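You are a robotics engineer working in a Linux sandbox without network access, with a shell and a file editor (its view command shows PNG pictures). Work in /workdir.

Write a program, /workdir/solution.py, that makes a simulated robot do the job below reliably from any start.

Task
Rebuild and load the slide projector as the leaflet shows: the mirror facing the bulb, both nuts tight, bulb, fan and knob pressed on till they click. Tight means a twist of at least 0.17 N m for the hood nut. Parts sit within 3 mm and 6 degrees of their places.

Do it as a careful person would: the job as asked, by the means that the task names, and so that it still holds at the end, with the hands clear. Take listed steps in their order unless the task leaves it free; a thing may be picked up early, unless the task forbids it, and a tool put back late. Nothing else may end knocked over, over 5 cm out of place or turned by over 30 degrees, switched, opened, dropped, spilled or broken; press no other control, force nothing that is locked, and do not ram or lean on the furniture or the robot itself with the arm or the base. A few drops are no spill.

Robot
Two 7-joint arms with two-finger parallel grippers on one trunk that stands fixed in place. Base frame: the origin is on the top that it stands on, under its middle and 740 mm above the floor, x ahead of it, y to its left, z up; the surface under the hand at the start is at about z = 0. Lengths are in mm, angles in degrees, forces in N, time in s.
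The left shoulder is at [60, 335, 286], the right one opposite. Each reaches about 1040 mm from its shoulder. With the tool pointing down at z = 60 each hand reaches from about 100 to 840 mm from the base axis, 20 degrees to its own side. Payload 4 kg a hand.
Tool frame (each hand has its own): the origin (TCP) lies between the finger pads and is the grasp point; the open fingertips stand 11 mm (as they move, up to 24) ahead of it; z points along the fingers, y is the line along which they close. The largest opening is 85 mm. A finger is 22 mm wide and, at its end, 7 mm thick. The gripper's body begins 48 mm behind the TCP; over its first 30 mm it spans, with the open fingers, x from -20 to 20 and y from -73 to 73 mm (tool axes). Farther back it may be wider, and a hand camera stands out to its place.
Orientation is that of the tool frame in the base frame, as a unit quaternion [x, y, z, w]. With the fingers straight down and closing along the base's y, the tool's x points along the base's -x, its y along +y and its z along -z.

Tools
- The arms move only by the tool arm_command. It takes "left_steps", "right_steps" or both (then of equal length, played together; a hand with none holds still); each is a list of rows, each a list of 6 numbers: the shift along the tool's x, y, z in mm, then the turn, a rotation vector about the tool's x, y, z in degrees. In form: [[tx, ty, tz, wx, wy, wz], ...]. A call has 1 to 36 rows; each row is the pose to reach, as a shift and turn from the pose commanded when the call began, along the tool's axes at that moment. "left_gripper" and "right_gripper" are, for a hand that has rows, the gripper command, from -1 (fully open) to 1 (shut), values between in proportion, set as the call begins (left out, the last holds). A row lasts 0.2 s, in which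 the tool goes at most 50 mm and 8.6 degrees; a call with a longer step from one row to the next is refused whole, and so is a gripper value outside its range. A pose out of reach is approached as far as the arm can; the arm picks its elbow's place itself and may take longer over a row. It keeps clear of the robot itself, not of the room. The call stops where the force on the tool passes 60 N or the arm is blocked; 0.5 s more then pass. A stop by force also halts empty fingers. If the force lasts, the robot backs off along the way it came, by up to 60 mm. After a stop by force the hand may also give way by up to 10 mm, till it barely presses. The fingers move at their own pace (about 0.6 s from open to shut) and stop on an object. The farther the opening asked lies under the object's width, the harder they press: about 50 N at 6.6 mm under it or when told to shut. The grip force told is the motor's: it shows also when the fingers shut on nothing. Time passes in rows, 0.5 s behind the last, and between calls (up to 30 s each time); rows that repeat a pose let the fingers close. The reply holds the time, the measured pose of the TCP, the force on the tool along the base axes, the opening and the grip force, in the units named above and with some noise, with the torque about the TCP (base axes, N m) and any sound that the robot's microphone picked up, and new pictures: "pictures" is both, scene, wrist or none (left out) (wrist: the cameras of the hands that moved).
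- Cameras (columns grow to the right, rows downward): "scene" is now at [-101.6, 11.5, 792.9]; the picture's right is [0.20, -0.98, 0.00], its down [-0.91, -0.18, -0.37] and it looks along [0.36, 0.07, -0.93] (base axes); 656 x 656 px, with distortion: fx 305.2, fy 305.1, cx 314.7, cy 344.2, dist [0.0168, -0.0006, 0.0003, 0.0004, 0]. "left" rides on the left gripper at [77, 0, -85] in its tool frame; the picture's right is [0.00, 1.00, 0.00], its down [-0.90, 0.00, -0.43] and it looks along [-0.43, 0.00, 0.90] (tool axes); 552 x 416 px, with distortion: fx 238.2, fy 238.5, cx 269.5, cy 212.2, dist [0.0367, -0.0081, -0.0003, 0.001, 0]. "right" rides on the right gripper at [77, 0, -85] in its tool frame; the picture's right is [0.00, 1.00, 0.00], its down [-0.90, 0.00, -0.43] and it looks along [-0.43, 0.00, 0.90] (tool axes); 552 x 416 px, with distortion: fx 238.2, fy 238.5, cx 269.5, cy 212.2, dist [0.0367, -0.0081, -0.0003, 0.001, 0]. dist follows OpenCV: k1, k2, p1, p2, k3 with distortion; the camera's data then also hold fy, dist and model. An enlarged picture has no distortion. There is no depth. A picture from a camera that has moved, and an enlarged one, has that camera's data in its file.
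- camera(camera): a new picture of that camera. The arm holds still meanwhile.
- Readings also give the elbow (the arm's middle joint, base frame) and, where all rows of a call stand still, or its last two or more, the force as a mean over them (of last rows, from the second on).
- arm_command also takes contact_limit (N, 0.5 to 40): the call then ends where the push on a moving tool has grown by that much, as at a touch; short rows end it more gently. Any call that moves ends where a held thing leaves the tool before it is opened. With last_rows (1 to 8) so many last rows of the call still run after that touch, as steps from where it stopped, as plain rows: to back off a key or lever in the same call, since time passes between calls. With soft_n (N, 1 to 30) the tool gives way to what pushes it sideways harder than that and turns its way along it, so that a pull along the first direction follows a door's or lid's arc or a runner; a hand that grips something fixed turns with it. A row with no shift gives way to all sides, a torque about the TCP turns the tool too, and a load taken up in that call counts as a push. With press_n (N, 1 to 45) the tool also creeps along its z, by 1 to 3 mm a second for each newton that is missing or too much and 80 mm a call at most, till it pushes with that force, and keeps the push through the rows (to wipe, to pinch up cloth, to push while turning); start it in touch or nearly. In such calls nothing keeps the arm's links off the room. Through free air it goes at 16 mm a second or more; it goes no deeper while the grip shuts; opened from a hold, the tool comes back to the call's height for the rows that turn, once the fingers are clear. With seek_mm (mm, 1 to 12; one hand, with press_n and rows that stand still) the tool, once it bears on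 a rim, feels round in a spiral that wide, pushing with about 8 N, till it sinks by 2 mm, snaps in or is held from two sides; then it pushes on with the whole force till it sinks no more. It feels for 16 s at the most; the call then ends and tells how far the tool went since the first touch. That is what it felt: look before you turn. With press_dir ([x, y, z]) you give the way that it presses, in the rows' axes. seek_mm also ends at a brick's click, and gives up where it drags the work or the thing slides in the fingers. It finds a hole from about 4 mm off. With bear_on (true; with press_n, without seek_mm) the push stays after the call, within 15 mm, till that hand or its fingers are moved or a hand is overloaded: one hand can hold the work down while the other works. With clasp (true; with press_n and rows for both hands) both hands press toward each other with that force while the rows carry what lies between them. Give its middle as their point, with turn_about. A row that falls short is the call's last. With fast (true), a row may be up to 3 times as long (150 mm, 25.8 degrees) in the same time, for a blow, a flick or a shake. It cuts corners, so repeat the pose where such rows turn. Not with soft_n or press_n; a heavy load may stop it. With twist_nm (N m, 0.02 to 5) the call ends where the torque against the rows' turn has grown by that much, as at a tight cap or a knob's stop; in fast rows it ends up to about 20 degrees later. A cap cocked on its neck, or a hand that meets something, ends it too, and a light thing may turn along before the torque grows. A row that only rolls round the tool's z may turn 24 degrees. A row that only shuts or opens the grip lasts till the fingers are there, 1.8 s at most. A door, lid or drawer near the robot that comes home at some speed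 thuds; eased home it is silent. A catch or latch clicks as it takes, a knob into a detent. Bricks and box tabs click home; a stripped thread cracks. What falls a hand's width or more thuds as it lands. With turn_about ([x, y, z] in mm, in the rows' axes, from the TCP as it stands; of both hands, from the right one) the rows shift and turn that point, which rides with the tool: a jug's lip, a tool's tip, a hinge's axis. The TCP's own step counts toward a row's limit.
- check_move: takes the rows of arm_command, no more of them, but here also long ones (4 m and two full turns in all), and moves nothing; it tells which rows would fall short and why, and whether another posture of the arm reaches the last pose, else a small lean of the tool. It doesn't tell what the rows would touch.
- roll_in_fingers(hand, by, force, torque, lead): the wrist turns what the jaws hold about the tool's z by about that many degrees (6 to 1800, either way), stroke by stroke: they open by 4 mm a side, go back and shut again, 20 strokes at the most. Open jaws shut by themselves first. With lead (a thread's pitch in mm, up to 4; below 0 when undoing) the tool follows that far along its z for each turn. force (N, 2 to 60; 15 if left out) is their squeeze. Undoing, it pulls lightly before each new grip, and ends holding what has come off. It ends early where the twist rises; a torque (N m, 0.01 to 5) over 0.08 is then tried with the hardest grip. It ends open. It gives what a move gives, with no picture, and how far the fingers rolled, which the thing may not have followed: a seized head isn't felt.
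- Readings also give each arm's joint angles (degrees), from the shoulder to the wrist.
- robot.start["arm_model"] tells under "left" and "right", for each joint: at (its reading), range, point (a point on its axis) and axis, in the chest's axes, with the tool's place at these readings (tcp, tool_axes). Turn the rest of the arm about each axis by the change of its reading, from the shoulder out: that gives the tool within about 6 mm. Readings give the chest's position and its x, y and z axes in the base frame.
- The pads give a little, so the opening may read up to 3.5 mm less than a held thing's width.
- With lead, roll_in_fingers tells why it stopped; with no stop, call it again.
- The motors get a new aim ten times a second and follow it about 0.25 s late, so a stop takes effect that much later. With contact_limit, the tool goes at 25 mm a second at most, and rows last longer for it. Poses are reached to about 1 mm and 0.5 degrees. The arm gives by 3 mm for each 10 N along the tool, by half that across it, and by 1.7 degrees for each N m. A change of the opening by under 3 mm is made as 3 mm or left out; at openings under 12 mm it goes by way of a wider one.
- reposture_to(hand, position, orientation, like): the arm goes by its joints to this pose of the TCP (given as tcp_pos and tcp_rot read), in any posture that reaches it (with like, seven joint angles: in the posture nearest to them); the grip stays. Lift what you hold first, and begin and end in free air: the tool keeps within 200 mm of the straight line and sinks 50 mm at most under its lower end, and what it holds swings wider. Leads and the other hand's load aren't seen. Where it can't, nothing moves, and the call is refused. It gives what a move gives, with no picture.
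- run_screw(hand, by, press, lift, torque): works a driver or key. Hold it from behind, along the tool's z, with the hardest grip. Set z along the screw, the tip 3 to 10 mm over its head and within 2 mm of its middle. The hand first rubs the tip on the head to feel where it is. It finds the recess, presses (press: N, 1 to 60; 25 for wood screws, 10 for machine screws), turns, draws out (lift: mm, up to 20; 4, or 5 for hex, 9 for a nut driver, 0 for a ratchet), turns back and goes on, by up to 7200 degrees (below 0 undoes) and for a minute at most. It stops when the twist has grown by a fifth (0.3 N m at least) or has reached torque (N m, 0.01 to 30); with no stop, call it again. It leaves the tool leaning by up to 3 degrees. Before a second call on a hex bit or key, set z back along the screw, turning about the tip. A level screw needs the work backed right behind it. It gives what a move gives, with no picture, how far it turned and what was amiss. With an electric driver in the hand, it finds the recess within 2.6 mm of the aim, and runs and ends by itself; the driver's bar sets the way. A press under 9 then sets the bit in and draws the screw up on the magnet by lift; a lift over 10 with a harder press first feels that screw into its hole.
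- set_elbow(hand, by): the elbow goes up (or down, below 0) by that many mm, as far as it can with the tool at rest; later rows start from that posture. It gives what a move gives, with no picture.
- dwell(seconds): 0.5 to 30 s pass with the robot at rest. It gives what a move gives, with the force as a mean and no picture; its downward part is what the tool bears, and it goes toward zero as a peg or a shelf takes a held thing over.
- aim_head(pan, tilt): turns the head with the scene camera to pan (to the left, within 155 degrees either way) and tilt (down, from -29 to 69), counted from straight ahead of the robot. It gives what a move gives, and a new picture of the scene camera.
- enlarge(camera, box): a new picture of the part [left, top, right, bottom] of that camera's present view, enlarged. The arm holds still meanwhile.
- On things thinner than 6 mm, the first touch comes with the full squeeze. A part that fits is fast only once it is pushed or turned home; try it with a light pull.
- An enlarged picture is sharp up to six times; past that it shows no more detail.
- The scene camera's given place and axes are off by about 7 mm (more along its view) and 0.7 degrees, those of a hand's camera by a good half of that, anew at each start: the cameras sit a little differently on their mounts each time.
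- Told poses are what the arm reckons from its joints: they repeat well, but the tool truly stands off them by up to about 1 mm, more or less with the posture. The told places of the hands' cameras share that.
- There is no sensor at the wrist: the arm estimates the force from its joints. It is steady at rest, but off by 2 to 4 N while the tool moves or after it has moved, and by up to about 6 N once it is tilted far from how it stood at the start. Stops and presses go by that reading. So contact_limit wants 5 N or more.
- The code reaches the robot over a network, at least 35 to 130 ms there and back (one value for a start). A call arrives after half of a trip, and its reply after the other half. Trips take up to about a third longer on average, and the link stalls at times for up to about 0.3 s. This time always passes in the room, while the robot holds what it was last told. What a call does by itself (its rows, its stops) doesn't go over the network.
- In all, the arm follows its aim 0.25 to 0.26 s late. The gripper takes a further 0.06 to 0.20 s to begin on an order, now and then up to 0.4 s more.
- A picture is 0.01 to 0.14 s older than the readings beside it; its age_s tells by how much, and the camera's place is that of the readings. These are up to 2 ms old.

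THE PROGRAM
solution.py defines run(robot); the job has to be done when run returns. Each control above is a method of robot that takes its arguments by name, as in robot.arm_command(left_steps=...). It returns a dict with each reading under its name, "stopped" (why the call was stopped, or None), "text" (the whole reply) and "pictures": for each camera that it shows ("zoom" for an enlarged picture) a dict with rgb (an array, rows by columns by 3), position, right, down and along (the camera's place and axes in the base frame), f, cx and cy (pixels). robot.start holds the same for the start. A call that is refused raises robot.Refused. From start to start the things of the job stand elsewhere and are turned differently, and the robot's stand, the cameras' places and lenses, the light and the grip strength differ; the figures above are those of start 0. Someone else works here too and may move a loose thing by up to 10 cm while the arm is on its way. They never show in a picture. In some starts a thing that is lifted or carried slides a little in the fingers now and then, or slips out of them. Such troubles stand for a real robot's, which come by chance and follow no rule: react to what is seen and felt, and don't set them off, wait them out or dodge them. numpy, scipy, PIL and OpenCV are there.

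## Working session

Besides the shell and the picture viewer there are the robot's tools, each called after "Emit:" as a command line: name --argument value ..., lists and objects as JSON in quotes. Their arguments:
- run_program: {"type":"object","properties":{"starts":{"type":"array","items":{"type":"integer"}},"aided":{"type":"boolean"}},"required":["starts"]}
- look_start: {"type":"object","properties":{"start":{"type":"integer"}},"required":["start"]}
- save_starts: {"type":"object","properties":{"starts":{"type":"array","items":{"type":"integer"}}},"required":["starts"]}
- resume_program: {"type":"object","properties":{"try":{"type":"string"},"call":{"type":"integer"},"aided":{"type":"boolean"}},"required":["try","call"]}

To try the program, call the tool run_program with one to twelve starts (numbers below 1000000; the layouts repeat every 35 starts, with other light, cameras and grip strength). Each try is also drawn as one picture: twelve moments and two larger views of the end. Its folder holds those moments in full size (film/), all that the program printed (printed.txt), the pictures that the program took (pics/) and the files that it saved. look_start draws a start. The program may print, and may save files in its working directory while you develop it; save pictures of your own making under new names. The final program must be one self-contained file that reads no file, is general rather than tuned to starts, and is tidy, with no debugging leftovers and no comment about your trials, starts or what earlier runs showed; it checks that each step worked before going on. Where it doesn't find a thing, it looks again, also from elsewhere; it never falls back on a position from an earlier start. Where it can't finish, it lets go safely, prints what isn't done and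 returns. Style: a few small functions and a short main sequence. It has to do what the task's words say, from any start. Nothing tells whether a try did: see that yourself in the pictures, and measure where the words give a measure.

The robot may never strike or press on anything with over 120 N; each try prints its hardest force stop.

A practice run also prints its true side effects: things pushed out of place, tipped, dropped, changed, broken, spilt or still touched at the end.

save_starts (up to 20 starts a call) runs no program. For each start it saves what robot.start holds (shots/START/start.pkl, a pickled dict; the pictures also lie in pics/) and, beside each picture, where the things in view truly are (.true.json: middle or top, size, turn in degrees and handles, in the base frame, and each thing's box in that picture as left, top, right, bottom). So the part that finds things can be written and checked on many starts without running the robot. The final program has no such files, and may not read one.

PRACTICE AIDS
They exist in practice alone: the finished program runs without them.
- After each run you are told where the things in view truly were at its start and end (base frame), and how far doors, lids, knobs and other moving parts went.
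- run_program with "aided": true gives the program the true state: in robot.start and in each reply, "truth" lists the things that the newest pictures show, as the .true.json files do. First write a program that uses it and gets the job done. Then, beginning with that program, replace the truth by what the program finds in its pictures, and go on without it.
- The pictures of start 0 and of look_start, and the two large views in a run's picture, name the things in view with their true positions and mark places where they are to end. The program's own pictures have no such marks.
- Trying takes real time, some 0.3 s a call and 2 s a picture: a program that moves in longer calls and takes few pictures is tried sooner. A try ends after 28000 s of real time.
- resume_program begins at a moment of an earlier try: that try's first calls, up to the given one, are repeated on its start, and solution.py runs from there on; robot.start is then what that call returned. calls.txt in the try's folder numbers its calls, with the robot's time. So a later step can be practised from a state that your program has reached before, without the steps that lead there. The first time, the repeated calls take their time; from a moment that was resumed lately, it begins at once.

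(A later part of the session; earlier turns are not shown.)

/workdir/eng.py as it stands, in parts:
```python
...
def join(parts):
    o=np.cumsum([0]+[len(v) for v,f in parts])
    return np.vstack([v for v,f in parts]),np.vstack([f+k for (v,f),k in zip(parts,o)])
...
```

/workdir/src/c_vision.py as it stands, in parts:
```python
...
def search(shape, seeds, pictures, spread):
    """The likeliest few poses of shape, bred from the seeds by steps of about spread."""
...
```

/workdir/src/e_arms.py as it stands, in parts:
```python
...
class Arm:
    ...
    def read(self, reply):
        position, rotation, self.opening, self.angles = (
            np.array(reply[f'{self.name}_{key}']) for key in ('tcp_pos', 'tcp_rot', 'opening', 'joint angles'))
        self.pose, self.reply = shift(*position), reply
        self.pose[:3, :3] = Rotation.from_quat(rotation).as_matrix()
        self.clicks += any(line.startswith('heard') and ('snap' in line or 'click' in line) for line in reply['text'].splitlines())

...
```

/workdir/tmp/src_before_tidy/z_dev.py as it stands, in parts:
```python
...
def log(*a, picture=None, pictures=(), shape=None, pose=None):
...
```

```bash
cd /workdir; ./sm 035; cat lg; grep -n "trouble" runs/035_start36/log.txt | cut -c1-200
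```

```text
035_start36  L1.25 L1.18 #75| fan:l0 <<fan the fan is not in the fingers ['fan']>> L1.19 fan:l2 g1.2 p16:0.2! #110| bulb:r4* g0.5 L1.32 bulb:r8 g-0.8 p16:1.0 p30:-0.2! #164| mirr:r0 g-2.2 i1.19 #181| REV[] rear:r0 g-1.1 i0.99 #211| heat:l16 g-0.2 p16:-0.8 #232| fron:l16 g-1.1 i0.93 #249| REV[] hood:l1 g-0.0 i1.12 #274| rear:r2 <<rear nut it slipped out of the fingers []>> L1.20 L1.19 rear:l16* g0.2 L1.19 rear:r5 g4.5 T5.2 <<rear nut the rear nut is not tight []>> L1.29 T0.7 #374| fron:r1 g4.1 T9.3 <<front nut the front nut is not tight []>> L1.27 T-2.6 #409| knob:r0 g0.8 p16:-0.4 p30:-1.4! #434| lens:r13 <<lens the lens is not where it was ['lens']>> L1.11 lens:r13 g-4.2 <<lens the right arm did not get there: stopped in row 6 (right hand): the force on the tool>> L1.16 p8:-0.6 #485| maga:l0 g2.4 i1.23 #503| whit:l0 g-0.2 i1.12 #520| blue:r0 g-0.3 i0.71 #538| yell:l0 g-0.7 i1.10 #556| gree:l0 g-0.0 i0.97 #573| red:l0 g0.4 i0.87 #590| oran:l0 g0.3 i1.10 #607| REV[] REV[] #623|
035_start47  L1.34 L1.19 #75| fan:l2 g0.9 p16:0.6 p30:-0.5! #98| bulb:l11* g0.0 L1.27 bulb:r0 g-0.7 p16:1.0 p30:-0.2! #153| mirr:l37 g-0.2 i1.17 #172| REV[] rear:l4 g-0.5 i0.97 #200| heat:l18 g0.5 p16:-0.5 #220| fron:l13 g-0.2 i0.76 #237| REV[] hood:l4 g-0.1 i0.94 #262| rear:l2 g6.5 T0.3 #285| fron:l1 g4.9 T0.0 #310| knob:r0 g1.1 p16:1.0 p30:-0.3! #335| lens:r13 g0.3 p8:0.2 #355| maga:l0 g1.5 i1.19 #374| whit:l0 g-0.1 i1.10 #392| blue:l0 g-0.1 i1.16 #409| yell:l0 g-0.0 i1.14 #427| gree:l0 g-0.3 i0.87 #444| red:l0 g0.2 i0.81 #461| oran:l0 g0.6 i1.04 #478| REV[] REV[] #494|
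035_start52  L1.28 L1.19 #76| fan:l0 g1.0 p16:1.1 p30:-0.0! #96| bulb:l8 g0.0 p16:0.9 p30:-0.0! #123| mirr:r2 g-0.7 i1.31 #143| REV[] rear:l2 g-0.5 i1.10 #171| heat:l16 g-0.3 p16:0.1 #191| fron:l16 g-0.1 i1.07 #208| REV[] hood:l1 <<hood it slipped out of the fingers []>> L1.20 hood:l5 g-0.1 i1.07 #256| rear:l1 g5.8 T-0.5 #278| fron:l1 g6.2 T-0.2 #302| knob:l2 g1.8 p16:2.1 p30:1.1! #327| lens:r13 g0.0 p8:0.0 #349| maga:l0 g2.5 i1.24 #372| whit:l7 <<white slide it slipped out of the fingers []>> L0.47 L1.25 whit:l9 g-0.6 i1.01 #420| blue:r0 g-0.4 i0.84 #439| yell:l0 g-0.3 i1.01 #458| gree:l0 g-0.3 i0.79 #477| red:l0 g0.1 i0.87 #496| oran:l0 g-0.6 i1.15 #516| REV[] REV[] #532|
035_start53  L1.25 L1.16 #70| fan:l0 g1.3 p16:1.1 p30:0.2! #93| bulb:l11* g0.2 L1.17 bulb:r8 g-0.7 p16:-1.1! #139| mirr:l1 g-1.4 i1.32 #157| REV[] rear:r0 g-0.7 i0.85 #184| heat:r14 g-0.3 p16:-0.9 #205| fron:r14 g-0.4 i0.90 #222| REV[] hood:l1 g0.1 i1.01 #248| rear:r0 g5.2 T0.8 #270| fron:r0 g5.5 T0.5 #294| knob:r4 g2.0 p16:1.2 p30:0.1! #319| lens:r4 g1.7 p8:1.8 p13:1.8 #340| maga:r0* g0.9 L1.25 maga:l0 g2.6 i1.19 #381| whit:r9 g-1.3 i0.97 #400| blue:r2 g-0.9 i0.95 #418| yell:r2 g-0.2 i0.92 #437| gree:r2 g1.3 i0.73 #456| red:r11 g-0.5 i0.93 #474| oran:r9 g0.9 i1.03 #491| REV[] REV[] #513|
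035_start56  L0.76 L1.28 L1.28 L1.15 #86| fan:l4 <<fan the fan is not in the fingers ['fan']>> L1.12 L1.10 fan:l2 g0.9 p16:-1.0! #127| bulb:l13* g0.7 L1.30 bulb:r7 g0.2 p16:1.2 p30:-0.0! #173| mirr:r29 <<mirror it slipped out of the fingers []>> L1.14 mirr:l5 g-1.2 i1.38 #211| REV[] rear:r0 g-2.4 i1.30 #241| heat:r16 g0.3 p16:-0.6 #261| fron:l18 g-0.1 i1.14 #280| REV[] hood:l0 g0.7 i1.06 #306| rear:r4 g6.5 T0.1 #330| fron:r0 g5.6 T1.6 #353| knob:l2 g3.2 p16:1.2 p30:0.1! #380| lens:r13 g-3.2 p8:-3.4 #407| maga:r0 <<magazine the body is not where it was ['body']>> L0.78 L1.22 L1.36 maga:r0 g3.0 i1.20 #470| whit:r9 g-0.1 i1.09 #487| blue:l0 g-0.5 i0.97 #506| yell:r2 g-0.3 i1.02 #526| gree:l0 g-0.1 i0.88 #546| red:r2 g-0.4 i0.77 #565| oran:l0 g-0.3 i1.10 #584| REV[] REV[] #603|
035_start58  L1.29 L1.16 #74| fan:r0 g0.1 p16:0.3! #97| bulb:l8 g-0.8 p16:0.4 p30:-0.7! #125| mirr:l8 g-0.4 i1.41 #143| REV[] rear:r1 g-0.2 i0.93 #172| heat:l16 g-0.1 p16:-0.5 #192| fron:l16 g-0.2 i1.04 #209| REV[] hood:l5 <<hood the hood is not in the fingers ['hood']>> L1.07 hood:l1 g-0.2 i1.13 #249| rear:r1 g5.3 T-0.6 #273| fron:l1 g5.1 T0.4 #301| knob:l2 g2.1 p16:1.5 p30:0.2! #325| lens:l4 g1.0 p8:0.3 #346| maga:r0 g2.8 i1.12 #367| whit:l7 g-0.7 i0.85 #387| blue:r0 g-0.6 i1.17 #405| yell:l0 g-0.0 i1.12 #423| gree:r0 g-0.4 i0.89 #442| red:l0 g-0.6 i0.97 #461| oran:r0 g0.4 i1.08 #480| REV[] REV[] #498|
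#!/bin/bash
# lg RUN_startK [from-regex] [v]   (v: with calls)
f=/workdir/runs/$1/log.txt
if [ -n "$3" ]; then sed -n "/${2:-.}/,\$p" $f | sed -e 's/arm_command //; s/the force on the tool changed by as much as was asked; the commanded pose now lies on the row.s line, as far along as the tool got/TOUCH/; s/\([0-9]\.[0-9][0-9]\)[0-9]*/\1/g; s/  */ /g' | cut -c1-${W:-330}
else sed -n "/${2:-.}/,\$p" $f | grep -v '^   #' | grep -v '^    \|^  File\|^Traceback\|^ $' | sed 's/  */ /g' | cut -c1-200; fi
88:trouble fan the fan is not in the fingers ['fan'] 
374:trouble rear nut it slipped out of the fingers [] 
455:trouble rear nut the rear nut is not tight [] 
505:trouble front nut the front nut is not tight [] 
559:trouble lens the lens is not where it was ['lens'] 
599:trouble lens the right arm did not get there: stopped in row 6 (right hand): the force on the tool passed its limit at 98 N (the readings are from after the stop); the commanded pose is now the me
```

View /workdir/runs/035_start36/film.png

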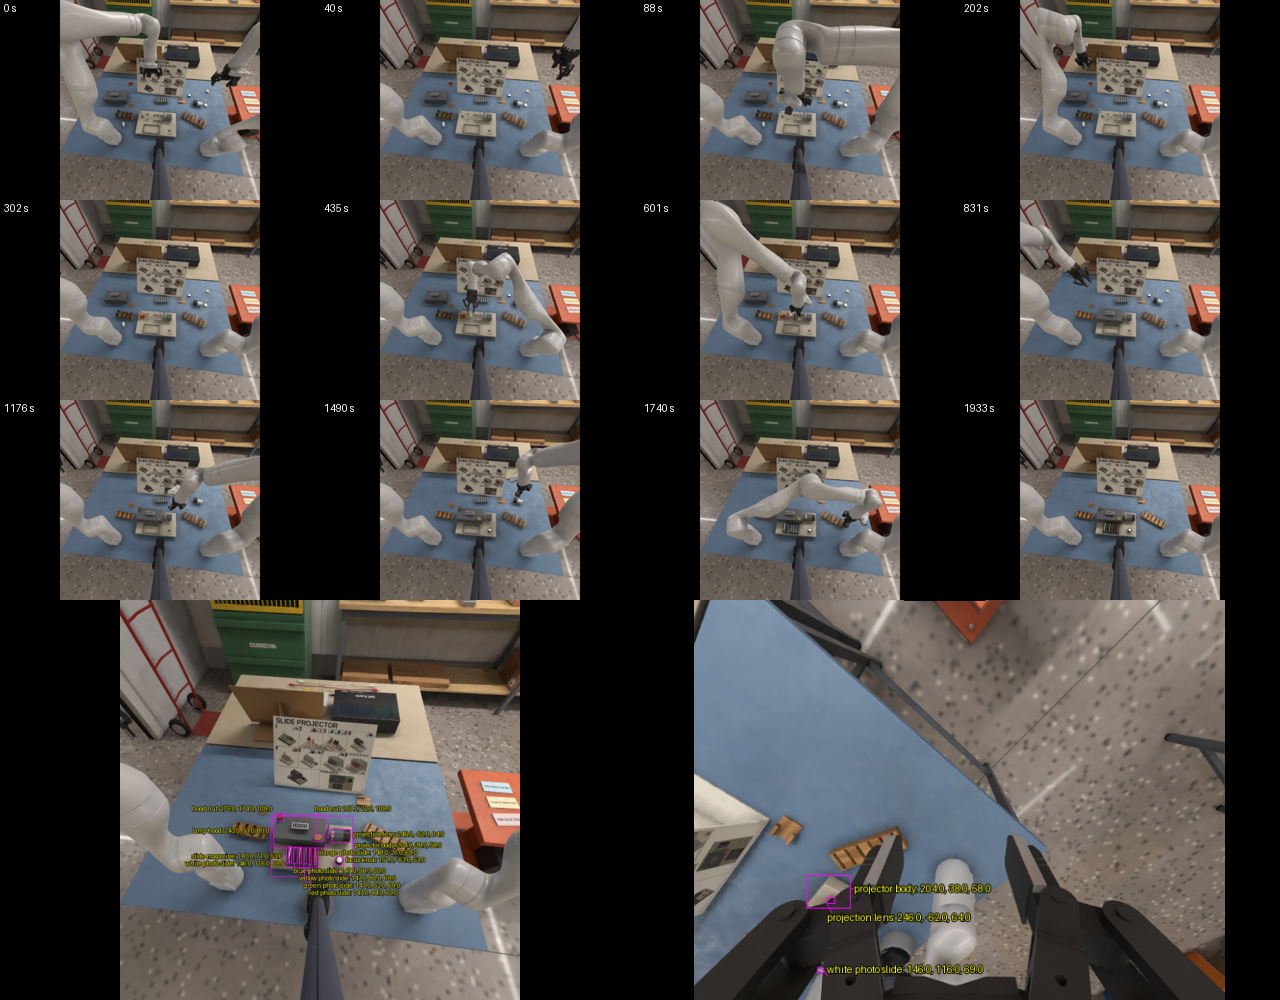

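```bash
cd /workdir; W=300 ./lg 035_start36 "checkpoint knob" v | sed -n '1,75p' | grep -v "^truth\|^match\|^marks"
```

```text
==== checkpoint knob call 434 cpu 203.66 
plan lens 2.29 0.60 right 13 0 
 #435 t=1458.3 right 15 [ 25.8 158.1 -12.4 2.3 0.7 73.3] {'right_gripper': -0.40} -> [303.0, -115.4, 130.9] F[-2.1, 0.3, -2.8] o60.5 q[ 48 17 11 125 -9 38 -43] 
 #436 t=1462.1 right 16 [158.9 138.3 -12.9 2.9 -1.4 85.1] {'right_gripper': -0.40} -> [430.1, -284.0, 136.1] F[-0.6, 2.0, -1.6] o60.5 q[ 30 24 35 117 -26 46 -75] 
refit lens 0.24 [ 8.2 -1.2 -0.14] [ 0. -0. -0.05] [76]
trouble lens the lens is not where it was ['lens'] 
 #438 t=1463.8 right 3 [0. 0. 0. 0. 0. 0.] {'right_gripper': -0.58} -> [430.0, -284.0, 136.1] F[-0.6, 2.0, -1.7] o67.3 q[ 30 24 35 117 -26 46 -75] 
 #439 t=1465.7 right 7 [ -7. -0.2 -83.6 0. -0. -0. ] -> [429.2, -284.5, 220.6] F[-1.3, 0.7, -1.7] o67.3 q[ 34 15 39 109 -17 59 -84] 
 #440 t=1468.6 right 9 [ 8.9 0.2 10.3 -2.4 -10.2 -13.1] {'right_gripper': -1.0} -> [428.6, -292.4, 209.3] F[-1.8, 1.3, -0.9] o85.2 q[ 20 18 35 109 -28 64 -56] 
 #442 t=1472.4 right 15 [ -8.1 -17.8 3.5 -17.6 2. -55. ] {'right_gripper': -1.0} -> [445.0, -281.9, 208.3] F[-0.9, -0.3, -2.1] o85.2 q[ 18 27 22 94 -13 76 -19] 
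 #443 t=1476.2 right 16 [ 12.4 -20.9 0. -21.1 -12.3 -58.9] {'right_gripper': -1.0} -> [465.6, -268.4, 203.8] F[-1.4, 0.3, -0.2] o85.2 q[22 40 10 77 6 92 23] 
 #445 t=1480.6 right 18 [-39.9 -45.6 22.5 -44.8 0.1 -78. ] {'right_gripper': -1.0} -> [400.8, -258.4, 204.5] F[0.6, 1.8, -0.8] o85.2 q[ 32 14 -7 122 40 54 60] 
locate lens 1.11 26.06 [ 453.7 -302. 22.9 -58. 70.4 62.9] [77]
plan lens 5.32 3.62 right 13 0 
 #447 t=1489.8 right 17 [-8.2 8.8 18.5 8.6 8.7 69.9] {'right_gripper': -0.40} -> [417.6, -266.6, 192.5] F[-0.1, 1.3, -1.5] o60.5 q[ 28 14 3 117 24 50 14] 
 #448 t=1494.2 right 19 [ 6.8 15.7 32. 14. -4.4 88.1] {'right_gripper': -0.40} -> [439.8, -278.5, 165.8] F[0.2, 0.1, -1.8] o60.5 q[ 27 19 20 113 -2 46 -40] 
 #449 t=1498.1 right 16 [16.7 -1.8 31.3 1.7 -9.7 67.9] {'right_gripper': -0.40} -> [456.3, -288.6, 135.3] F[-0.8, -0.6, -0.3] o60.5 q[ 24 26 30 112 -24 47 -81] 
refit lens 1.33 [-0.11 -0.16 1.76] [-0.01 0. 0.12] [78]
 #451 t=1500.5 right 7 [-4. 0.1 50.7 0. -0.1 -0.2] -> [457.6, -280.6, 84.7] F[-0.8, 0.3, -0.8] o60.5 q[ 22 32 26 116 -30 38 -76] 
 #452 t=1502.2 right 4 [ 1.7 -0. 21.6 -0.3 -0. 0.5] {'contact_limit': 10} -> [456.9, -280.7, 63.5] F[-0.6, -0.6, -0.5] o60.5 q[ 21 34 24 116 -32 36 -75] 
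 #453 t=1504.2 right 7 [ 1.8 -0.9 25.4 0.2 -0.1 -0.2] {'contact_limit': 8} -> [458.3, -280.3, 38.0] F[0.1, 1.0, -0.5] o60.5 q[ 19 37 22 117 -35 32 -72] 
 #454 t=1505.8 right 3 [0. 0. 0. 0. 0. 0.] {'right_gripper': 1.0} -> [458.4, -280.3, 38.3] F[-0.1, 0.6, -0.2] o46.8 q[ 19 37 22 117 -35 32 -72] 
 #455 t=1508.7 right 12 [ -2.4 0.1 -29.9 0. 0. -0. ] {'contact_limit': 14} -> [458.0, -280.3, 68.4] F[-1.3, 0.2, -3.8] o46.8 q[ 21 34 25 116 -31 36 -75] 
 #456 t=1512.9 right 17 [-49.9 84.2 -31.5 -1.4 0.9 -58.7] -> [384.7, -218.3, 103.5] F[-0.8, 1.2, -1.5] o46.8 q[ 25 23 12 124 -14 34 -44] 
 #457 t=1515.7 right 11 [-92.8 -3. -17.8 -1.8 0.2 -73.9] -> [317.9, -154.4, 125.5] F[-1.1, -0.6, -2.4] o46.8 q[ 27 17 -7 127 1 35 -3] 
 #458 t=1518.3 right 10 [-47.8 -54.8 -12.5 -0.9 -1.3 -59.5] -> [249.2, -133.2, 138.9] F[0.3, -0.6, -1.8] o46.8 q[ 26 13 -23 131 8 37 36] 
held lens 1.08 [ 0.39 -0.08 0.24 0.05 -0.02 0.5 ] [79]
there body 0.63 [-0.01 0.19 1.48 -0.01] 
pin body 0.67 [-0.15 0.3 0.09 -0.15] [80]
 #460 t=1522.1 right 8 [-0.5 -0.6 50.3 -0.1 -0.2 -0.1] {'contact_limit': 10} -> [248.5, -133.2, 88.5] F[-0.5, -0.1, -1.8] o46.8 q[ 31 21 -19 135 15 26 29] 
held lens 1.03 [ 0.01 0. -0.04 0.04 0.1 -0.1 ] [81]
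there body 0.80 [ 0.4 1.06 -0.91 0.03] 
pin body 0.85 [ 0.18 0.16 -0.55 0.03] [82]
 #462 t=1524.2 right 3 [-0.7 1.6 13. -0.1 -0.2 -0.2] {'contact_limit': 10} -> [249.8, -134.2, 75.4] F[0.0, 1.4, -0.9] o46.8 q[ 33 23 -17 136 17 23 27] 
 #463 t=1526.0 right 28 [53.8 0.4 -0.4 -0.1 0.3 -0.1] {'contact_limit': 8} -> [249.8, -129.2, 75.6] F[-0.1, -0.2, -2.0] o46.8 q[ 33 23 -17 135 17 24 26] ["stopped in row 6 (right hand): TOUCH"]
 #464 t=1532.7 right 2 [0. 0. 0. 0. 0. 0.] {'press_n': 11, 'seek_mm': 4, 'press_dir': [0.99, 0.00, -0.00]} -> [247.2, -81.4, 78.9] F[0.7, -1.8, -0.6] o45.9 q[ 40 26 -17 128 16 29 22] ['the right tool went since the first touch: [-2.5, 47.6, 3.5]', 'stopped in row 2 (right hand): it sank and bears ag
gap lens -4.29 [-2.94 -1.93 -4.29] False 
 #465 t=1534.1 right 3 [0. 0. 0. 0. 0. 0.] {'right_gripper': -0.26} -> [247.2, -81.4, 78.9] F[0.3, -0.7, -1.1] o54.2 q[ 40 26 -17 128 16 29 22] 
 #466 t=1536.1 right 7 [ -0.8 -0.3 -45. 0. -0. -0. ] -> [246.8, -81.6, 124.1] F[-1.4, 0.3, -2.1] o54.2 q[ 36 20 -21 125 12 38 26] 
 #467 t=1538.4 right 6 [-44.3 2.4 42.3 -0.3 1. 0. ] {'right_gripper': 1.0} -> [252.5, -125.5, 110.1] F[-1.2, -1.0, 5.3] o5.9 q[ 28 16 -21 135 12 26 32] ['stops so far: 1, the hardest at 98 N', 'stopped in row 6 (right hand): the force on the tool passed its limit at 98 N (the readings are from after
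 #468 t=1540.0 right 5 [ 44.7 -4.3 -11.9 2.5 -3.9 0.1] -> [246.3, -81.5, 123.0] F[0.6, 0.3, -0.2] o5.9 q[ 36 20 -21 125 12 38 25] ['stops so far: 1, the hardest at 98 N']
trouble lens the right arm did not get there: stopped in row 6 (right hand): the force on the tool passed its limit at 98 N (the readings are from after the stop); the commanded pose is now the measured one [] 
 #469 t=1541.4 right 3 [0. 0. 0. 0. 0. 0.] {'right_gripper': 0.69} -> [246.3, -81.5, 123.0] F[0.5, 0.2, -0.1] o12.7 q[ 36 20 -21 125 12 38 25] ['stops so far: 1, the hardest at 98 N']
 #470 t=1543.6 right 8 [ -2.1 -0.4 -97. 0. 0. 0. ] -> [246.5, -81.5, 220.5] F[-0.4, -0.2, -1.2] o12.7 q[ 32 9 -24 116 5 58 32] ['stops so far: 1, the hardest at 98 N']
 #471 t=1547.3 right 11 [ 7.6 0.2 -19.3 7.7 1.5 63.2] {'right_gripper': -1.0} -> [246.1, -73.2, 239.6] F[-2.5, -0.5, -1.5] o84.9 q[ 32 7 -17 113 -6 61 -18] ['stops so far: 1, the hardest at 98 N']
 #472 t=1549.9 right 10 [ 3.4 -7.5 -8.2 4.4 -7.1 62.6] {'right_gripper': -1.0} -> [246.3, -65.6, 248.6] F[-1.1, -0.5, -2.8] o84.9 q[ 32 9 -10 111 -14 65 -70] ['stops so far: 1, the hardest at 98 N']
 #474 t=1553.7 right 15 [ -7.8 -18.3 3.4 -17.5 2.3 -54.7] {'right_gripper': -1.0} -> [250.0, -46.2, 246.6] F[-1.0, 1.0, -0.8] o84.9 q[ 38 20 -19 97 1 78 -36] ['stops so far: 1, the hardest at 98 N']
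 #475 t=1557.5 right 16 [ 12.2 -21.3 -0.5 -20.6 -12.2 -59.1] {'right_gripper': -1.0} -> [253.3, -22.2, 243.5] F[-1.2, 1.1, 0.4] o84.9 q[ 48 35 -30 82 21 97 4] ['stops so far: 1, the hardest at 98 N']
 #477 t=1560.2 right 9 [-21.7 1.8 8.3 -13.6 10.3 -42.5] {'right_gripper': -1.0} -> [253.1, -45.2, 246.5] F[-0.4, 0.7, 0.1] o84.9 q[ 35 23 -44 100 26 80 42] ['stops so far: 1, the hardest at 98 N']
 #478 t=1562.3 right 8 [-15.9 -15.2 4.3 -17. 0. -42.5] {'right_gripper': -1.0} -> [251.4, -67.5, 248.9] F[0.8, -0.1, -1.7] o85.2 q[ 15 7 -58 116 25 59 90] ['stops so far: 1, the hardest at 98 N']
locate lens 1.16 16.41 [247.2 -80.7 63.7 53.8 -91.9 88.8] [83]
 #480 t=1570.1 right 17 [-176.9 -216.2 -56.1 8.2 -1.7 104.8] -> [387.5, -296.7, 349.7] F[-0.3, 1.0, -1.5] o85.2 q[-18 -3 -29 102 7 72 56] ['stops so far: 1, the hardest at 98 N']
 #481 t=1574.2 right 18 [-316.4 33.9 -29.9 9.8 -10.1 116.7] -> [299.7, -600.3, 399.8] F[-1.4, 2.7, -0.5] o84.9 q[-46 6 3 83 0 91 1] ['stops so far: 1, the hardest at 98 N']
 #482 t=1581.1 left 29 [-587.8 456.1 290. 7.4 18. 136. ] {'left_gripper': 1.0} -> [245.7, -142.1, 111.6] F[-0.3, -0.7, 1.3] o0.0 q[ 58 41 -31 95 44 56 -21] ['stops so far: 1, the hardest at 98 N']
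 #483 t=1583.1 left 5 [ 0.6 8.1 28.6 -0. -0.1 0.1] {'contact_limit': 10} -> [244.7, -142.9, 82.0] F[-0.5, 0.6, 1.0] o0.0 q[ 59 44 -29 96 46 52 -24] ['stops so far: 1, the hardest at 98 N']
 #484 t=1588.1 left 23 [-42.8 -0.6 0.2 -0. -0.1 0.1] {'contact_limit': 8} -> [245.2, -107.5, 82.4] F[-0.5, -2.1, -1.1] o0.0 q[ 57 40 -29 103 47 48 -26] ['stops so far: 1, the hardest at 98 N', "stopped in row 22 (left hand): TOUCH"]
press 8 -0.60 0 
 #485 t=1590.0 left 7 [ 35.2 -3.2 -14.1 -0. -0.1 -0.1] -> [244.2, -142.6, 96.6] F[-0.4, -0.3, -1.3] o0.0 q[ 59 43 -30 95 44 54 -22] ['stops so far: 1, the hardest at 98 N']
==== checkpoint lens call 485 cpu 216.96 
plan magazine 1.80 0.21 left 0 0 
 #486 t=1593.7 left 11 [-160.7 -195.4 11.3 -14.9 -0.4 -6.3] {'left_gripper': -0.64} -> [433.1, 21.8, 136.7] F[-0.6, -0.3, 1.0] o70.1 q[ 15 40 -40 92 29 58 19] ['stops so far: 1, the hardest at 98 N']
 #487 t=1595.2 set_elbow left {'by': 23.58} -> [433.0, 21.5, 137.0] F[-0.4, -0.2, 0.9] o70.1 q[ 26 36 -20 93 14 54 31] ['stops so far: 1, the hardest at 98 N']
refit magazine 1.40 [-1.3 -0.34 0.3 ] [0.02 0.01 0.1 ] [84]
 #489 t=1597.8 left 7 [ 0.2 1.3 74.6 0.1 -0.3 -0. ] -> [432.3, 21.3, 62.1] F[-0.2, 0.7, 1.3] o70.1 q[ 28 42 -18 97 18 43 28] ['stops so far: 1, the hardest at 98 N']
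 #490 t=1598.8 left 2 [ 0.4 0.7 -0.3 -0.3 0.2 0.1] {'contact_limit': 10} -> [431.2, 20.2, 62.6] F[0.2, 0.7, 0.8] o70.1 q[ 28 42 -18 97 18 44 28] ['stops so far: 1, the hardest at 98 N']
 #491 t=1600.8 left 7 [-0.5 -0.7 25.2 0.2 0.1 0.1] {'contact_limit': 8} -> [431.7, 21.1, 37.0] F[-0.4, 0.9, 1.3] o70.1 q[ 29 45 -17 98 19 39 27] ['stops so far: 1, the hardest at 98 N']
 #492 t=1602.2 left 3 [0. 0. 0. 0. 0. 0.] {'left_gripper': 1.0} -> [431.8, 21.0, 37.3] F[-0.4, 1.0, 1.3] o57.4 q[ 29 45 -17 98 19 39 27] ['stops so far: 1, the hardest at 98 N']
 #493 t=1605.0 left 11 [ 0.2 -0.1 -30. 0. -0. 0. ] {'contact_limit': 14} -> [432.6, 20.9, 67.9] F[0.4, 0.1, -1.8] o57.4 q[ 28 42 -18 97 18 44 28] ['stops so far: 1, the hardest at 98 N']
 #494 t=1611.3 left 28 [-86.9 273.3 -68.9 -0. 0. 6.3] -> [149.7, 73.2, 135.5] F[1.2, -0.4, -0.6] o57.4 q[ 43 14 -32 131 12 37 5] ['stops so far: 1, the hardest at 98 N']
```

```bash
cd /workdir; W=300 ./lg 035_start56 "checkpoint knob" v | sed -n '1,62p' | grep -v "^match\|^marks"
```

```text
==== checkpoint knob call 380 cpu 174.13 
plan lens 6.41 0.18 right 13 0 
 #381 t=1337.1 left 26 [-587.9 -254.7 -279.7 0.1 0.2 -106.4] -> [297.8, 601.5, 397.3] F[0.4, -0.2, 0.7] o0.0 q[-44 6 6 83 -1 91 2] 
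 #382 t=1342.0 right 19 [ 12.2 -376.9 263.4 -1.5 -4.4 -37.3] {'right_gripper': -0.40} -> [587.6, -355.9, 135.8] F[0.0, 1.5, -0.7] o60.4 q[-11 43 -13 78 9 65 -14] 
refit lens 1.35 [ 2. -3.82 0.35] [0. 0. 0.13] [72]
 #384 t=1344.6 right 7 [-1.4 3.2 52.2 -0. -0.1 0. ] -> [581.2, -357.9, 83.5] F[0.0, 2.1, 1.0] o60.4 q[-10 46 -12 82 10 58 -14] 
 #385 t=1346.3 right 4 [ 2.2 0.1 21.7 -0. 0.2 0. ] {'contact_limit': 10} -> [581.7, -358.1, 62.1] F[-0.7, 0.8, 0.9] o60.4 q[-10 48 -12 83 10 55 -15] 
 #386 t=1348.3 right 7 [ 1.8 -0. 25.3 -0. -0.2 -0.1] {'contact_limit': 8} -> [581.4, -358.2, 36.7] F[-0.2, 2.1, 1.1] o60.4 q[-10 50 -11 84 10 52 -15] 
 #387 t=1349.9 right 3 [0. 0. 0. 0. 0. 0.] {'right_gripper': 1.0} -> [581.4, -358.3, 37.0] F[-1.2, 1.6, 0.7] o46.9 q[-10 50 -11 84 10 52 -15] 
 #388 t=1352.8 right 11 [ -2.5 -0. -29.9 0. -0. 0. ] {'contact_limit': 14} -> [581.3, -358.2, 67.1] F[0.6, 2.1, -2.7] o46.9 q[-10 47 -12 83 10 56 -14] 
 #389 t=1360.8 right 36 [ -96.7 -130.2 -158.5 -4.1 12.3 -70.8] -> [523.4, -214.5, 232.4] F[1.1, 0.6, -2.2] o46.9 q[ -9 25 -33 94 17 58 32] 
 #390 t=1366.3 right 24 [ 91.3 -135.1 92.3 11.4 -2. -80.2] -> [463.3, -64.4, 136.4] F[1.3, 1.8, -0.7] o46.9 q[ 6 45 -48 89 35 66 79] 
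 #391 t=1368.2 set_elbow right {'by': 40.58} -> [463.2, -64.6, 137.4] F[1.2, 0.8, -1.6] o46.9 q[ 22 37 -18 90 13 58 97] 
 #392 t=1372.4 right 18 [142.3 77.2 -1.9 -2.2 -2.5 -70.9] -> [401.8, 84.3, 137.3] F[-0.2, 0.2, -2.1] o46.9 q[ 30 45 -37 81 28 63 140] 
 #393 t=1373.8 set_elbow right {'by': 21.56} -> [401.6, 84.6, 137.8] F[0.2, 1.7, -1.5] o46.9 q[ 39 42 -20 81 15 60 150] 
held lens 1.03 [-0.1 0.96 -0.02 0.17 -0.08 -1.03] [73]
truth err(tool) [-0.24 -0.1 0.95] tilt 1 mine 90.06 
there body 0.68 [-0.66 -2.82 0.36 0.5 ] 
pin body 0.88 [ 0.05 -0.44 -0.01 0.2 ] [74]
 #395 t=1377.7 right 8 [ 0.9 -2. 50.6 0.2 -0.1 0.5] {'contact_limit': 10} -> [401.9, 82.5, 86.9] F[0.0, 0.9, -0.9] o46.9 q[ 40 45 -18 85 16 53 149] 
held lens 0.97 [ 0.01 0.03 -0.01 -0.13 -0.02 -0.07] [75]
truth err(tool) [-0.05 -0.09 1.07] tilt 1 mine 90.08 
there body 0.76 [ 0.91 -1.23 -1.33 0.36] 
pin body 0.84 [ 0.21 -0.43 -0.77 0.16] [76]
 #397 t=1379.9 right 3 [-0.8 0.1 12.1 0.2 -0.1 -0.5] {'contact_limit': 10} -> [402.2, 83.5, 74.6] F[0.6, 1.3, -2.1] o46.9 q[ 40 46 -18 85 16 52 149] 
 #398 t=1381.9 right 28 [53.5 -1.8 -0.3 -0.1 0.1 -0.3] {'contact_limit': 8} -> [398.1, 81.0, 75.8] F[1.1, 1.2, -1.5] o46.9 q[ 40 45 -18 86 17 50 148] ["stopped in row 7 (right hand): TOUCH"]
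 #399 t=1402.1 right 2 [0. 0. 0. 0. 0. 0.] {'press_n': 11, 'seek_mm': 4, 'press_dir': [0.99, -0.02, -0.00]} -> [357.0, 58.6, 77.3] F[9.4, 0.2, -10.4] o46.5 q[ 40 41 -20 97 19 44 144] ['the right tool went since the first touch: [-4.4, 1.3, 1.2]']
gap lens -3.20 [-2.09 4.11 -3.2 ] False 
 #400 t=1404.0 right 3 [0. 0. 0. 0. 0. 0.] {'right_gripper': -0.26} -> [356.9, 58.7, 77.1] F[0.8, 0.3, -0.2] o54.5 q[ 39 41 -20 97 19 44 144] 
 #401 t=1406.0 right 7 [ -0.9 0.6 -45. -0. -0. 0. ] -> [353.3, 62.3, 127.1] F[0.6, 1.9, -1.2] o54.5 q[ 38 37 -23 94 17 52 145] 
 #402 t=1409.8 right 11 [-14. -2.1 2.6 0.4 0. 55.1] {'right_gripper': 1.0} -> [366.1, 67.2, 124.5] F[0.7, 1.9, -1.3] o0.0 q[ 47 37 -8 91 6 52 100] 
 #403 t=1412.6 right 11 [-12.4 13.7 1. -0.1 -0.1 69. ] {'right_gripper': 1.0} -> [383.1, 75.3, 123.1] F[0.1, 0.9, -0.4] o0.0 q[58 38 11 88 -8 54 44] 
 #404 t=1415.2 right 10 [ 5.4 13.1 8.6 0.1 -0.8 55.1] {'right_gripper': 1.0} -> [396.2, 79.9, 114.9] F[-0.2, 0.5, 1.3] o0.0 q[ 65 42 25 85 -20 57 -2] 
 #405 t=1417.3 right 6 [ 0.5 -0.1 33. -0.1 0.1 -0.1] {'contact_limit': 10} -> [396.9, 80.3, 81.8] F[1.5, 0.8, 0.2] o0.0 q[ 64 45 24 87 -21 53 -1] 
 #406 t=1421.0 right 15 [-26.9 -0.2 -0.1 -0.1 0.1 -0.1] {'contact_limit': 8} -> [377.9, 68.6, 82.7] F[1.6, 1.7, -0.1] o0.0 q[ 66 42 24 92 -20 49 -2] ["stopped in row 15 (right hand): TOUCH"]
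press 8 -3.46 0 
 #407 t=1422.9 right 6 [ 22.1 0.2 -13.9 0.1 -0.7 -0.1] -> [396.7, 80.8, 96.6] F[0.5, 0.4, -0.6] o0.0 q[ 64 43 24 86 -20 54 -2] 
==== checkpoint lens call 407 cpu 177.79 
plan magazine 2.55 0.98 right 0 0 
 #408 t=1427.5 right 15 [-134. 223.3 -30.1 -1. -3. 57.1] {'right_gripper': -0.64} -> [405.3, -180.2, 126.6] F[1.4, 1.6, 0.2] o70.0 q[ 53 29 42 113 -25 50 -22] 
 #409 t=1430.9 right 14 [ 37.9 167.5 -5.6 3.2 1. 57.3] {'right_gripper': -0.64} -> [371.7, -347.8, 138.0] F[1.8, 2.8, -0.5] o70.0 q[ 44 24 62 127 -30 46 -43] 
refit magazine 1.45 [0.24 0.51 0.41] [0.04 0.01 0.02] [77]
 #411 t=1434.0 right 8 [ 0. -0.2 75.4 -0.1 -0.1 0. ] -> [372.7, -348.2, 62.3] F[0.5, 0.8, 0.4] o70.0 q[ 31 33 47 131 -46 34 -29] 
 #412 t=1435.0 right 2 [-0.4 0.6 -0.3 0. -0. 0.2] {'contact_limit': 10} -> [371.4, -348.3, 63.1] F[1.1, 1.1, -0.2] o70.0 q[ 31 33 48 132 -46 34 -30] 
 #413 t=1437.0 right 7 [-0.3 -0.7 25.5 0. -0. -0.5] {'contact_limit': 8} -> [372.5, -347.7, 37.3] F[1.2, 1.3, 1.1] o70.0 q[ 27 36 42 132 -53 30 -23] 
 #414 t=1438.7 right 3 [0. 0. 0. 0. 0. 0.] {'right_gripper': 1.0} -> [372.4, -347.7, 37.5] F[1.2, 1.4, 1.0] o57.1 q[ 27 36 42 132 -53 30 -23] 
 #415 t=1441.5 right 11 [ 0. 0. -30. 0. 0. -0.] {'contact_limit': 14} -> [372.2, -347.7, 67.0] F[0.9, 2.1, -1.3] o57.1 q[ 32 33 49 131 -45 35 -30] 
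 #416 t=1444.5 right 11 [-130.3 1. -46.4 2. 0.6 -57.2] -> [351.4, -219.1, 113.7] F[1.3, 0.4, -1.4] o57.1 q[ 54 21 42 130 -26 35 -16] 
 #417 t=1447.1 right 10 [-109.3 -71.7 -21.7 -0.6 -2. -57. ] -> [279.9, -109.1, 134.4] F[1.8, 0.4, -1.3] o57.1 q[ 66 17 27 126 -12 39 1] 
held magazine 1.09 [ 0.07 0.95 0.02 0.04 -0.08 -0.06] [78]
truth err(tool) [-0.05 -0.93 0.21] tilt 0 mine 0.12 
there body 0.24 [1.16 3.85 1.2 0.15] 
trouble magazine the body is not where it was ['body'] 
 #419 t=1452.3 right 11 [ 1. 131.1 25.3 0.6 2.3 57. ] -> [352.6, -218.9, 109.2] F[0.7, 2.3, -1.9] o57.1 q[ 53 22 41 130 -26 33 -17] 
 #420 t=1455.0 right 10 [ 68.7 111. 56.1 -2.2 -0.9 57.3] -> [371.7, -347.6, 51.7] F[0.8, 0.7, -0.9] o57.1 q[ 30 34 45 132 -50 32 -26] 
 #421 t=1457.6 right 27 [-0. 0.1 51.7 0. -0. -0. ] {'contact_limit': 8} -> [371.3, -346.8, 37.7] F[0.6, 0.6, 0.8] o57.1 q[ 27 36 42 133 -53 30 -23] ["stopped in row 10 (right hand): TOUCH"]
 #422 t=1459.0 right 3 [0. 0. 0. 0. 0. 0.] {'right_gripper': -0.50} -> [371.4, -346.9, 37.7] F[0.6, 0.3, 0.5] o64.0 q[ 27 36 42 133 -53 30 -23] 
 #423 t=1461.9 right 11 [ -0.2 -0.2 -150. 0. 0. 0. ] -> [372.2, -348.0, 187.4] F[1.6, 1.9, -0.5] o64.0 q[ 52 17 69 122 -20 53 -52] 
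 #424 t=1467.1 right 19 [-90.6 -21.6 -57. 2.8 1.6 -70.3] {'right_gripper': -1.0} -> [379.7, -254.9, 245.3] F[0.8, 0.8, -1.0] o85.1 q[ 62 6 54 115 -6 59 -16] 
 #425 t=1471.9 right 21 [-65. -96.8 -51.6 0.9 -0.3 -87.8] {'right_gripper': -1.0} -> [332.3, -148.2, 296.0] F[0.7, -0.3, 0.5] o85.1 q[ 68 1 36 108 -1 69 45] 
 #426 t=1476.1 right 18 [ 88.1 -60.5 -25. 2.7 -0.8 -70.2] {'right_gripper': -1.0} -> [292.4, -49.2, 322.2] F[0.3, 0.7, -0.4] o85.1 q[ 77 8 31 96 -4 77 101] 
 #428 t=1480.0 right 15 [-16.6 18.1 3.2 8.7 3.9 48.7] {'right_gripper': -1.0} -> [316.3, -43.9, 319.0] F[-0.2, 1.5, 1.0] o85.1 q[ 73 18 40 87 -15 87 66] 
```

```bash
cd /workdir; python3 - <<'E'
import re,glob
for d in sorted(glob.glob('runs/02[4-9]_*')+glob.glob('runs/03[0-5]_*')):
    try: L=open(d+'/log.txt').read().split('\n')
    except: continue
    for i,l in enumerate(L):
        if l.startswith('gap lens'):
            j=i
            while not L[j].startswith('pin'): j-=1
            k=j
            while not L[k].startswith('held'): k-=1
            tr=[x for x in L[k:j] if x.startswith('truth')]
            calls=[x for x in L[j:i] if x.startswith('   #')]
            out=[]
            for c in calls:
                m=re.search(r'-> \[(.*?)\] F\[(.*?)\] o(\S+)',c)
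                out.append(f"z{m[1].split(', ')[2]} F[{m[2]}] o{m[3]}"+(' SEEK' if 'seek_mm' in c else ''))
            print(d[5:],re.sub(' +',' ',l[9:]),'|',' ; '.join(out),'|',re.sub(' +',' ',tr[0][15:]) if tr else '')
E
```

```text
024_start73 1.00 [-0.2 -0.39 1. ] False  | z77.4 F[1.3, 1.4, 1.2] o46.8 ; z77.5 F[0.4, 3.5, -0.1] o46.8 |  [-0.06 -0.34 0.35] tilt 1 mine 90.05 
024_start75 1.37 [ 0.48 -0.14 1.37] False  | z76.1 F[1.2, 1.8, 0.1] o46.8 ; z76.0 F[1.2, -1.2, 0.7] o46.8 |  [0.74 0.36 1.31] tilt 0 mine 89.76 
024_start77 1.42 [0.54 0.21 1.42] False  | z76.8 F[-1.7, 0.8, -1.5] o46.8 ; z76.0 F[-3.9, 1.6, -2.2] o46.8 |  [ 0.25 -0.16 0.81] tilt 0 mine 90.21 
024_start78 0.10 [ 0.44 -0.04 0.1 ] False  | z76.9 F[-1.3, 0.1, -1.6] o46.8 ; z76.3 F[-1.5, -0.1, -2.0] o46.8 |  [-0.83 0.1 0.03] tilt 0 mine 90.01 
024_start79 -0.10 [ 0.69 0. -0.1 ] False  | z76.8 F[-1.0, -1.9, -1.2] o46.8 ; z76.4 F[-1.7, -0.6, -0.9] o46.8 |  [0.09 0.52 0.39] tilt 0 mine 90.07 
024_start80 0.09 [-0.05 -0.38 0.09] False  | z76.8 F[-1.3, 0.5, -0.4] o46.5 ; z77.4 F[0.5, -0.1, -0.1] o46.5 |  [-0.04 0.54 -0.25] tilt 11 mine 89.91 
024_start81 0.97 [-0.32 0.13 0.97] False  | z77.3 F[0.9, -1.0, -0.5] o47.3 ; z77.9 F[2.6, -0.9, -0.6] o47.3 |  [ 0.12 0.74 -0.07] tilt 1 mine 90.16 
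025_start105 0.66 [0.3 0.12 0.66] False  | z77.9 F[-0.7, 3.4, -0.6] o46.8 ; z77.5 F[-2.3, 2.6, -1.2] o46.4 |  [ 0.61 1.59 -0.49] tilt 16 mine 89.94 
025_start106 0.40 [ 0.81 -0.24 0.4 ] False  | z76.9 F[-1.2, -0.9, -0.8] o46.8 ; z76.2 F[-1.1, -2.1, 1.2] o46.8 |  [-0.47 -0.08 0.3 ] tilt 1 mine 89.90 
025_start107 -0.04 [-0.46 -0.04 -0.04] False  | z76.3 F[-2.4, -1.9, -1.4] o46.7 ; z77.0 F[-2.2, -2.0, -0.5] o46.7 |  [-0.49 1.07 0.41] tilt 0 mine 89.99 
025_start109 0.19 [-0.36 -0.39 0.19] False  | z76.5 F[1.3, 0.7, -2.7] o46.1 ; z77.2 F[0.1, 2.5, -3.5] o46.1 |  [-0.46 0.2 0.62] tilt 11 mine 90.02 
025_start111 1.49 [0.56 0.16 1.49] False  | z78.8 F[2.5, -3.0, -0.2] o46.4 ; z78.3 F[0.3, -2.8, -1.2] o46.4 |  [-0.04 0.33 -0.44] tilt 106 mine 89.94 
028_start12 0.12 [ 0.59 -0.36 0.12] False  | z77.4 F[0.2, 1.4, -2.0] o46.8 ; z76.7 F[0.7, 0.0, 0.4] o46.8 | 
028_start13 -0.19 [-1.77 -0.66 -0.19] False  | z76.6 F[0.7, 0.9, 1.7] o46.9 ; z77.0 F[-0.3, -2.0, 1.4] o46.9 ; z77.8 F[1.3, -1.2, -0.8] o46.9 SEEK | 
028_start14 0.89 [0.08 0.26 0.89] False  | z76.9 F[0.4, -0.2, 2.3] o46.8 ; z77.1 F[1.2, -0.4, 0.5] o46.8 | 
028_start15 1.33 [-0.1 -0.4 1.33] False  | z76.7 F[0.4, 0.9, -0.4] o46.8 ; z77.1 F[1.7, 1.6, -1.6] o46.4 | 
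028_start16 1.66 [0.12 0.43 1.66] False  | z76.5 F[-0.6, -1.1, -3.0] o46.8 ; z76.8 F[0.1, -1.7, -1.4] o46.8 | 
028_start17 -0.12 [-2.65 -0.4 -0.12] False  | z75.2 F[-0.4, 0.8, -1.1] o46.8 ; z74.8 F[0.0, 0.5, -2.0] o46.8 ; z77.3 F[-2.5, -0.5, -1.7] o46.8 SEEK | 
030_start18 0.73 [0.6 0.32 0.73] False  | z77.5 F[0.0, -0.3, 1.1] o47.1 ; z76.7 F[0.4, -0.7, 0.0] o47.1 | 
030_start19 1.10 [-0.95 -0.57 1.1 ] False  | z78.1 F[-0.4, 2.7, -1.2] o46.9 ; z78.7 F[-1.1, 1.6, -0.6] o46.9 ; z79.0 F[0.3, -0.6, -1.9] o46.9 SEEK | 
030_start20 1.00 [-0.54 -0. 1. ] False  | z77.1 F[-0.2, -1.1, -1.6] o46.8 ; z77.3 F[-0.8, -1.0, -3.0] o46.8 | 
030_start21 -2.00 [-3.09 -1.87 -2. ] False  | z74.3 F[0.0, -0.1, -2.2] o46.8 ; z74.7 F[1.2, 1.6, -1.8] o46.8 ; z77.6 F[8.0, 4.8, -1.7] o46.8 SEEK | 
030_start22 0.03 [ 0.6 -0.01 0.03] False  | z76.1 F[0.7, 0.4, 0.6] o46.8 ; z75.7 F[0.9, 0.1, -0.4] o46.8 | 
030_start23 0.90 [ 0.01 -0.35 0.9 ] False  | z77.2 F[0.6, 0.4, 0.5] o46.8 ; z77.3 F[-1.3, 0.4, -3.3] o46.8 | 
035_start36 -4.29 [-2.94 -1.93 -4.29] False  | z75.4 F[0.0, 1.4, -0.9] o46.8 ; z75.6 F[-0.1, -0.2, -2.0] o46.8 ; z78.9 F[0.7, -1.8, -0.6] o45.9 SEEK |  [ 0.33 -1.01 1.57] tilt 65 mine 90.18 
035_start47 0.35 [ 0.23 -0.37 0.35] False  | z77.7 F[1.0, 1.2, -0.3] o46.8 ; z77.7 F[-1.0, -0.5, -1.3] o46.8 |  [0.01 0.27 0.16] tilt 0 mine 89.69 
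035_start52 0.08 [0.77 0.21 0.08] False  | z76.9 F[0.5, 0.0, -1.1] o46.8 ; z76.0 F[-0.7, -1.0, -0.1] o46.8 |  [0.4 0.37 0.75] tilt 0 mine 90.00 
035_start53 1.71 [-0.16 -0.1 1.71] False  | z76.2 F[-0.5, 1.0, -0.4] o46.8 ; z76.8 F[-0.8, -0.3, -0.4] o46.8 |  [0.21 0.4 0.68] tilt 0 mine 89.97 
035_start56 -3.20 [-2.09 4.11 -3.2 ] False  | z74.6 F[0.6, 1.3, -2.1] o46.9 ; z75.8 F[1.1, 1.2, -1.5] o46.9 ; z77.3 F[9.4, 0.2, -10.4] o46.5 SEEK |  [-0.05 -0.09 1.07] tilt 1 mine 90.08 
035_start58 1.09 [0.01 0.21 1.09] False  | z76.9 F[1.6, -0.6, 0.9] o46.8 ; z77.5 F[2.3, 1.7, -1.4] o46.8 |  [-0.41 0.02 1.52] tilt 0 mine 90.10 
```

```bash
cd /workdir; W=330 ./lg 035_start36 "checkpoint hood" v | grep -n "roll_in\|tighten\|trouble\|^gap\|^locate\|^plan" | cut -c1-420; ls runs/035_start36/dbg | tail -60 | head -20
```

```text
2:plan rear nut 1.65 0.65 right 2 0 
12:trouble rear nut it slipped out of the fingers [] 
20:locate rear nut 1.20 111.73 [ 326.8 -368.9 13.9 179.4 -14.8 -0. ] [53]
25:locate rear nut 1.19 0.26 [ 327. -369. 13.9 -179.8 7.8 0. ] [54]
28:plan rear nut 26.58 6.95 left 16 ('', array([ 254., -434., 12., 91., 52., -91.])) 
47:gap rear nut 0.23 [-0.23 0.78 0.81] False 
57:locate rear nut 1.19 5.37 [ 257.5 -437.1 10.5 90.3 44.2 -86.8] [58]
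60:plan rear nut 10.04 3.74 right 5 0 
81:gap rear nut 4.52 [-1.12 0.63 4.52] False 
88: #353 t=983.1 roll_in_fingers right {'by': 1800, 'force': 15, 'torque': 0.24, 'lead': 1} -> [276.1, 174.4, 137.0] F[-0.5, 0.6, -1.0] o36.9 q[ 88 44 38 81 -28 64 -174] ['fingers rolled: 910.0', 'strokes: 6']
89: #354 t=1052.8 roll_in_fingers right {'by': 1800, 'force': 15, 'torque': 0.24, 'lead': 1} -> [275.6, 174.2, 136.6] F[0.1, 0.4, 0.3] o36.0 q[ 88 45 38 80 -28 64 -176] ['fingers rolled: 900.0', 'strokes: 6']
90: #355 t=1091.2 roll_in_fingers right {'by': 1800, 'force': 15, 'torque': 0.24, 'lead': 1} -> [275.3, 174.6, 136.4] F[-0.6, -1.2, -1.1] o36.3 q[ 78 42 19 80 -14 61 -120] ['fingers rolled: 322.0', 'strokes: 4', 'stopped: the twist at the wrist rose to the torque asked for']
91:tighten 5.25 the twist at the wrist rose to the torque asked for 
93:trouble rear nut the rear nut is not tight [] 
105:locate rear nut 1.29 6.31 [274.5 173.8 102.6 0. -0. 164.8] [64]
110: #373 t=1146.9 roll_in_fingers left {'by': 1800, 'force': 15, 'torque': 0.24, 'lead': 1} -> [275.6, 172.5, 131.9] F[-0.4, -0.4, 0.5] o36.9 q[ 16 13 -22 133 8 35 7] ['fingers rolled: 2.0', 'strokes: 2', 'stopped: the twist at the wrist rose to the torque asked for']
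111:tighten 0.75 the twist at the wrist rose to the torque asked for 
114:plan front nut 1.49 0.47 right 1 0 
134:gap front nut 4.12 [ 0.32 -0.29 4.12] False 
139: #394 t=1257.1 roll_in_fingers right {'by': 1800, 'force': 15, 'torque': 0.24, 'lead': 1} -> [208.4, 22.5, 138.1] F[-1.1, 0.8, -1.1] o36.0 q[ 92 26 35 114 -21 48 -175] ['fingers rolled: 910.0', 'strokes: 6']
140: #395 t=1337.3 roll_in_fingers right {'by': 1800, 'force': 15, 'torque': 0.24, 'lead': 1} -> [209.1, 22.6, 141.5] F[0.1, 0.0, -0.1] o0.0 q[ 76 23 13 113 -9 45 -116] ['fingers rolled: 861.0', 'strokes: 6', 'stopped: the grip shut on nothing']
141:tighten 9.35 the grip shut on nothing 
143:trouble front nut the front nut is not tight [] 
149:locate front nut 1.27 11.68 [ 208. 23.7 101.5 2.4 5.7 -155.9] [70]
155: #408 t=1394.6 roll_in_fingers right {'by': 1800, 'force': 15, 'torque': 0.24, 'lead': 1} -> [208.6, 21.9, 129.5] F[-1.9, -0.5, 0.3] o36.3 q[ 85 25 24 115 -15 44 -118] ['fingers rolled: 332.0', 'strokes: 4', 'stopped: the twist at the wrist rose to the torque asked for']
156:tighten -2.65 the twist at the wrist rose to the torque asked for 
159:plan knob 1.94 0.41 right 0 0 
182:gap knob 0.82 [ 0.43 -0.71 0.82] False 
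193:plan lens 2.29 0.60 right 13 0 
197:trouble lens the lens is not where it was ['lens'] 
204:locate lens 1.11 26.06 [ 453.7 -302. 22.9 -58. 70.4 62.9] [77]
207:plan lens 5.32 3.62 right 13 0 
232:gap lens -4.29 [-2.94 -1.93 -4.29] False 
237:trouble lens the right arm did not get there: stopped in row 6 (right hand): the force on the tool passed its limit at 98 N (the readings are from after the stop); the commanded pose is now the measured one [] 
246:locate lens 1.16 16.41 [247.2 -80.7 63.7 53.8 -91.9 88.8] [83]
257:plan magazine 1.80 0.21 left 0 0 
278:gap magazine 2.47 [ 0.22 -0.07 2.47] False 
285:plan white slide 2.82 0.73 left 0 0 
305:gap white slide -0.26 [ 0.56 0.26 -0.26] False 
312:plan blue slide 2.23 0.66 right 0 0 
333:gap blue slide -0.32 [-0.88 0.4 -0.32] False 
340:plan yellow slide 3.38 1.79 left 0 0 
361:gap yellow slide -0.71 [-0.05 -0.81 -0.71] False 
368:plan green slide 2.33 0.75 left 0 0 
388:gap green slide -0.01 [ 0.21 0.3 -0.01] False 
395:plan red slide 2.29 0.72 left 0 0 
415:gap red slide 0.42 [ 0.26 -0.18 0.42] False 
422:plan orange slide 2.31 0.74 left 0 0 
442:gap orange slide 0.31 [0.19 0.1 0.31] False 
100_pin_magazine.jpg
100_pin_magazine.pkl
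101_inspect_blue_slide.jpg
101_inspect_blue_slide.pkl
102_refit_slide_rack.jpg
102_refit_slide_rack.pkl
103_held_yellow_slide.jpg
103_held_yellow_slide.pkl
104_pin_magazine.jpg
104_pin_magazine.pkl
105_held_yellow_slide.jpg
105_held_yellow_slide.pkl
106_pin_magazine.jpg
106_pin_magazine.pkl
107_inspect_yellow_slide.jpg
107_inspect_yellow_slide.pkl
108_refit_slide_rack.jpg
108_refit_slide_rack.pkl
109_held_green_slide.jpg
109_held_green_slide.pkl
```

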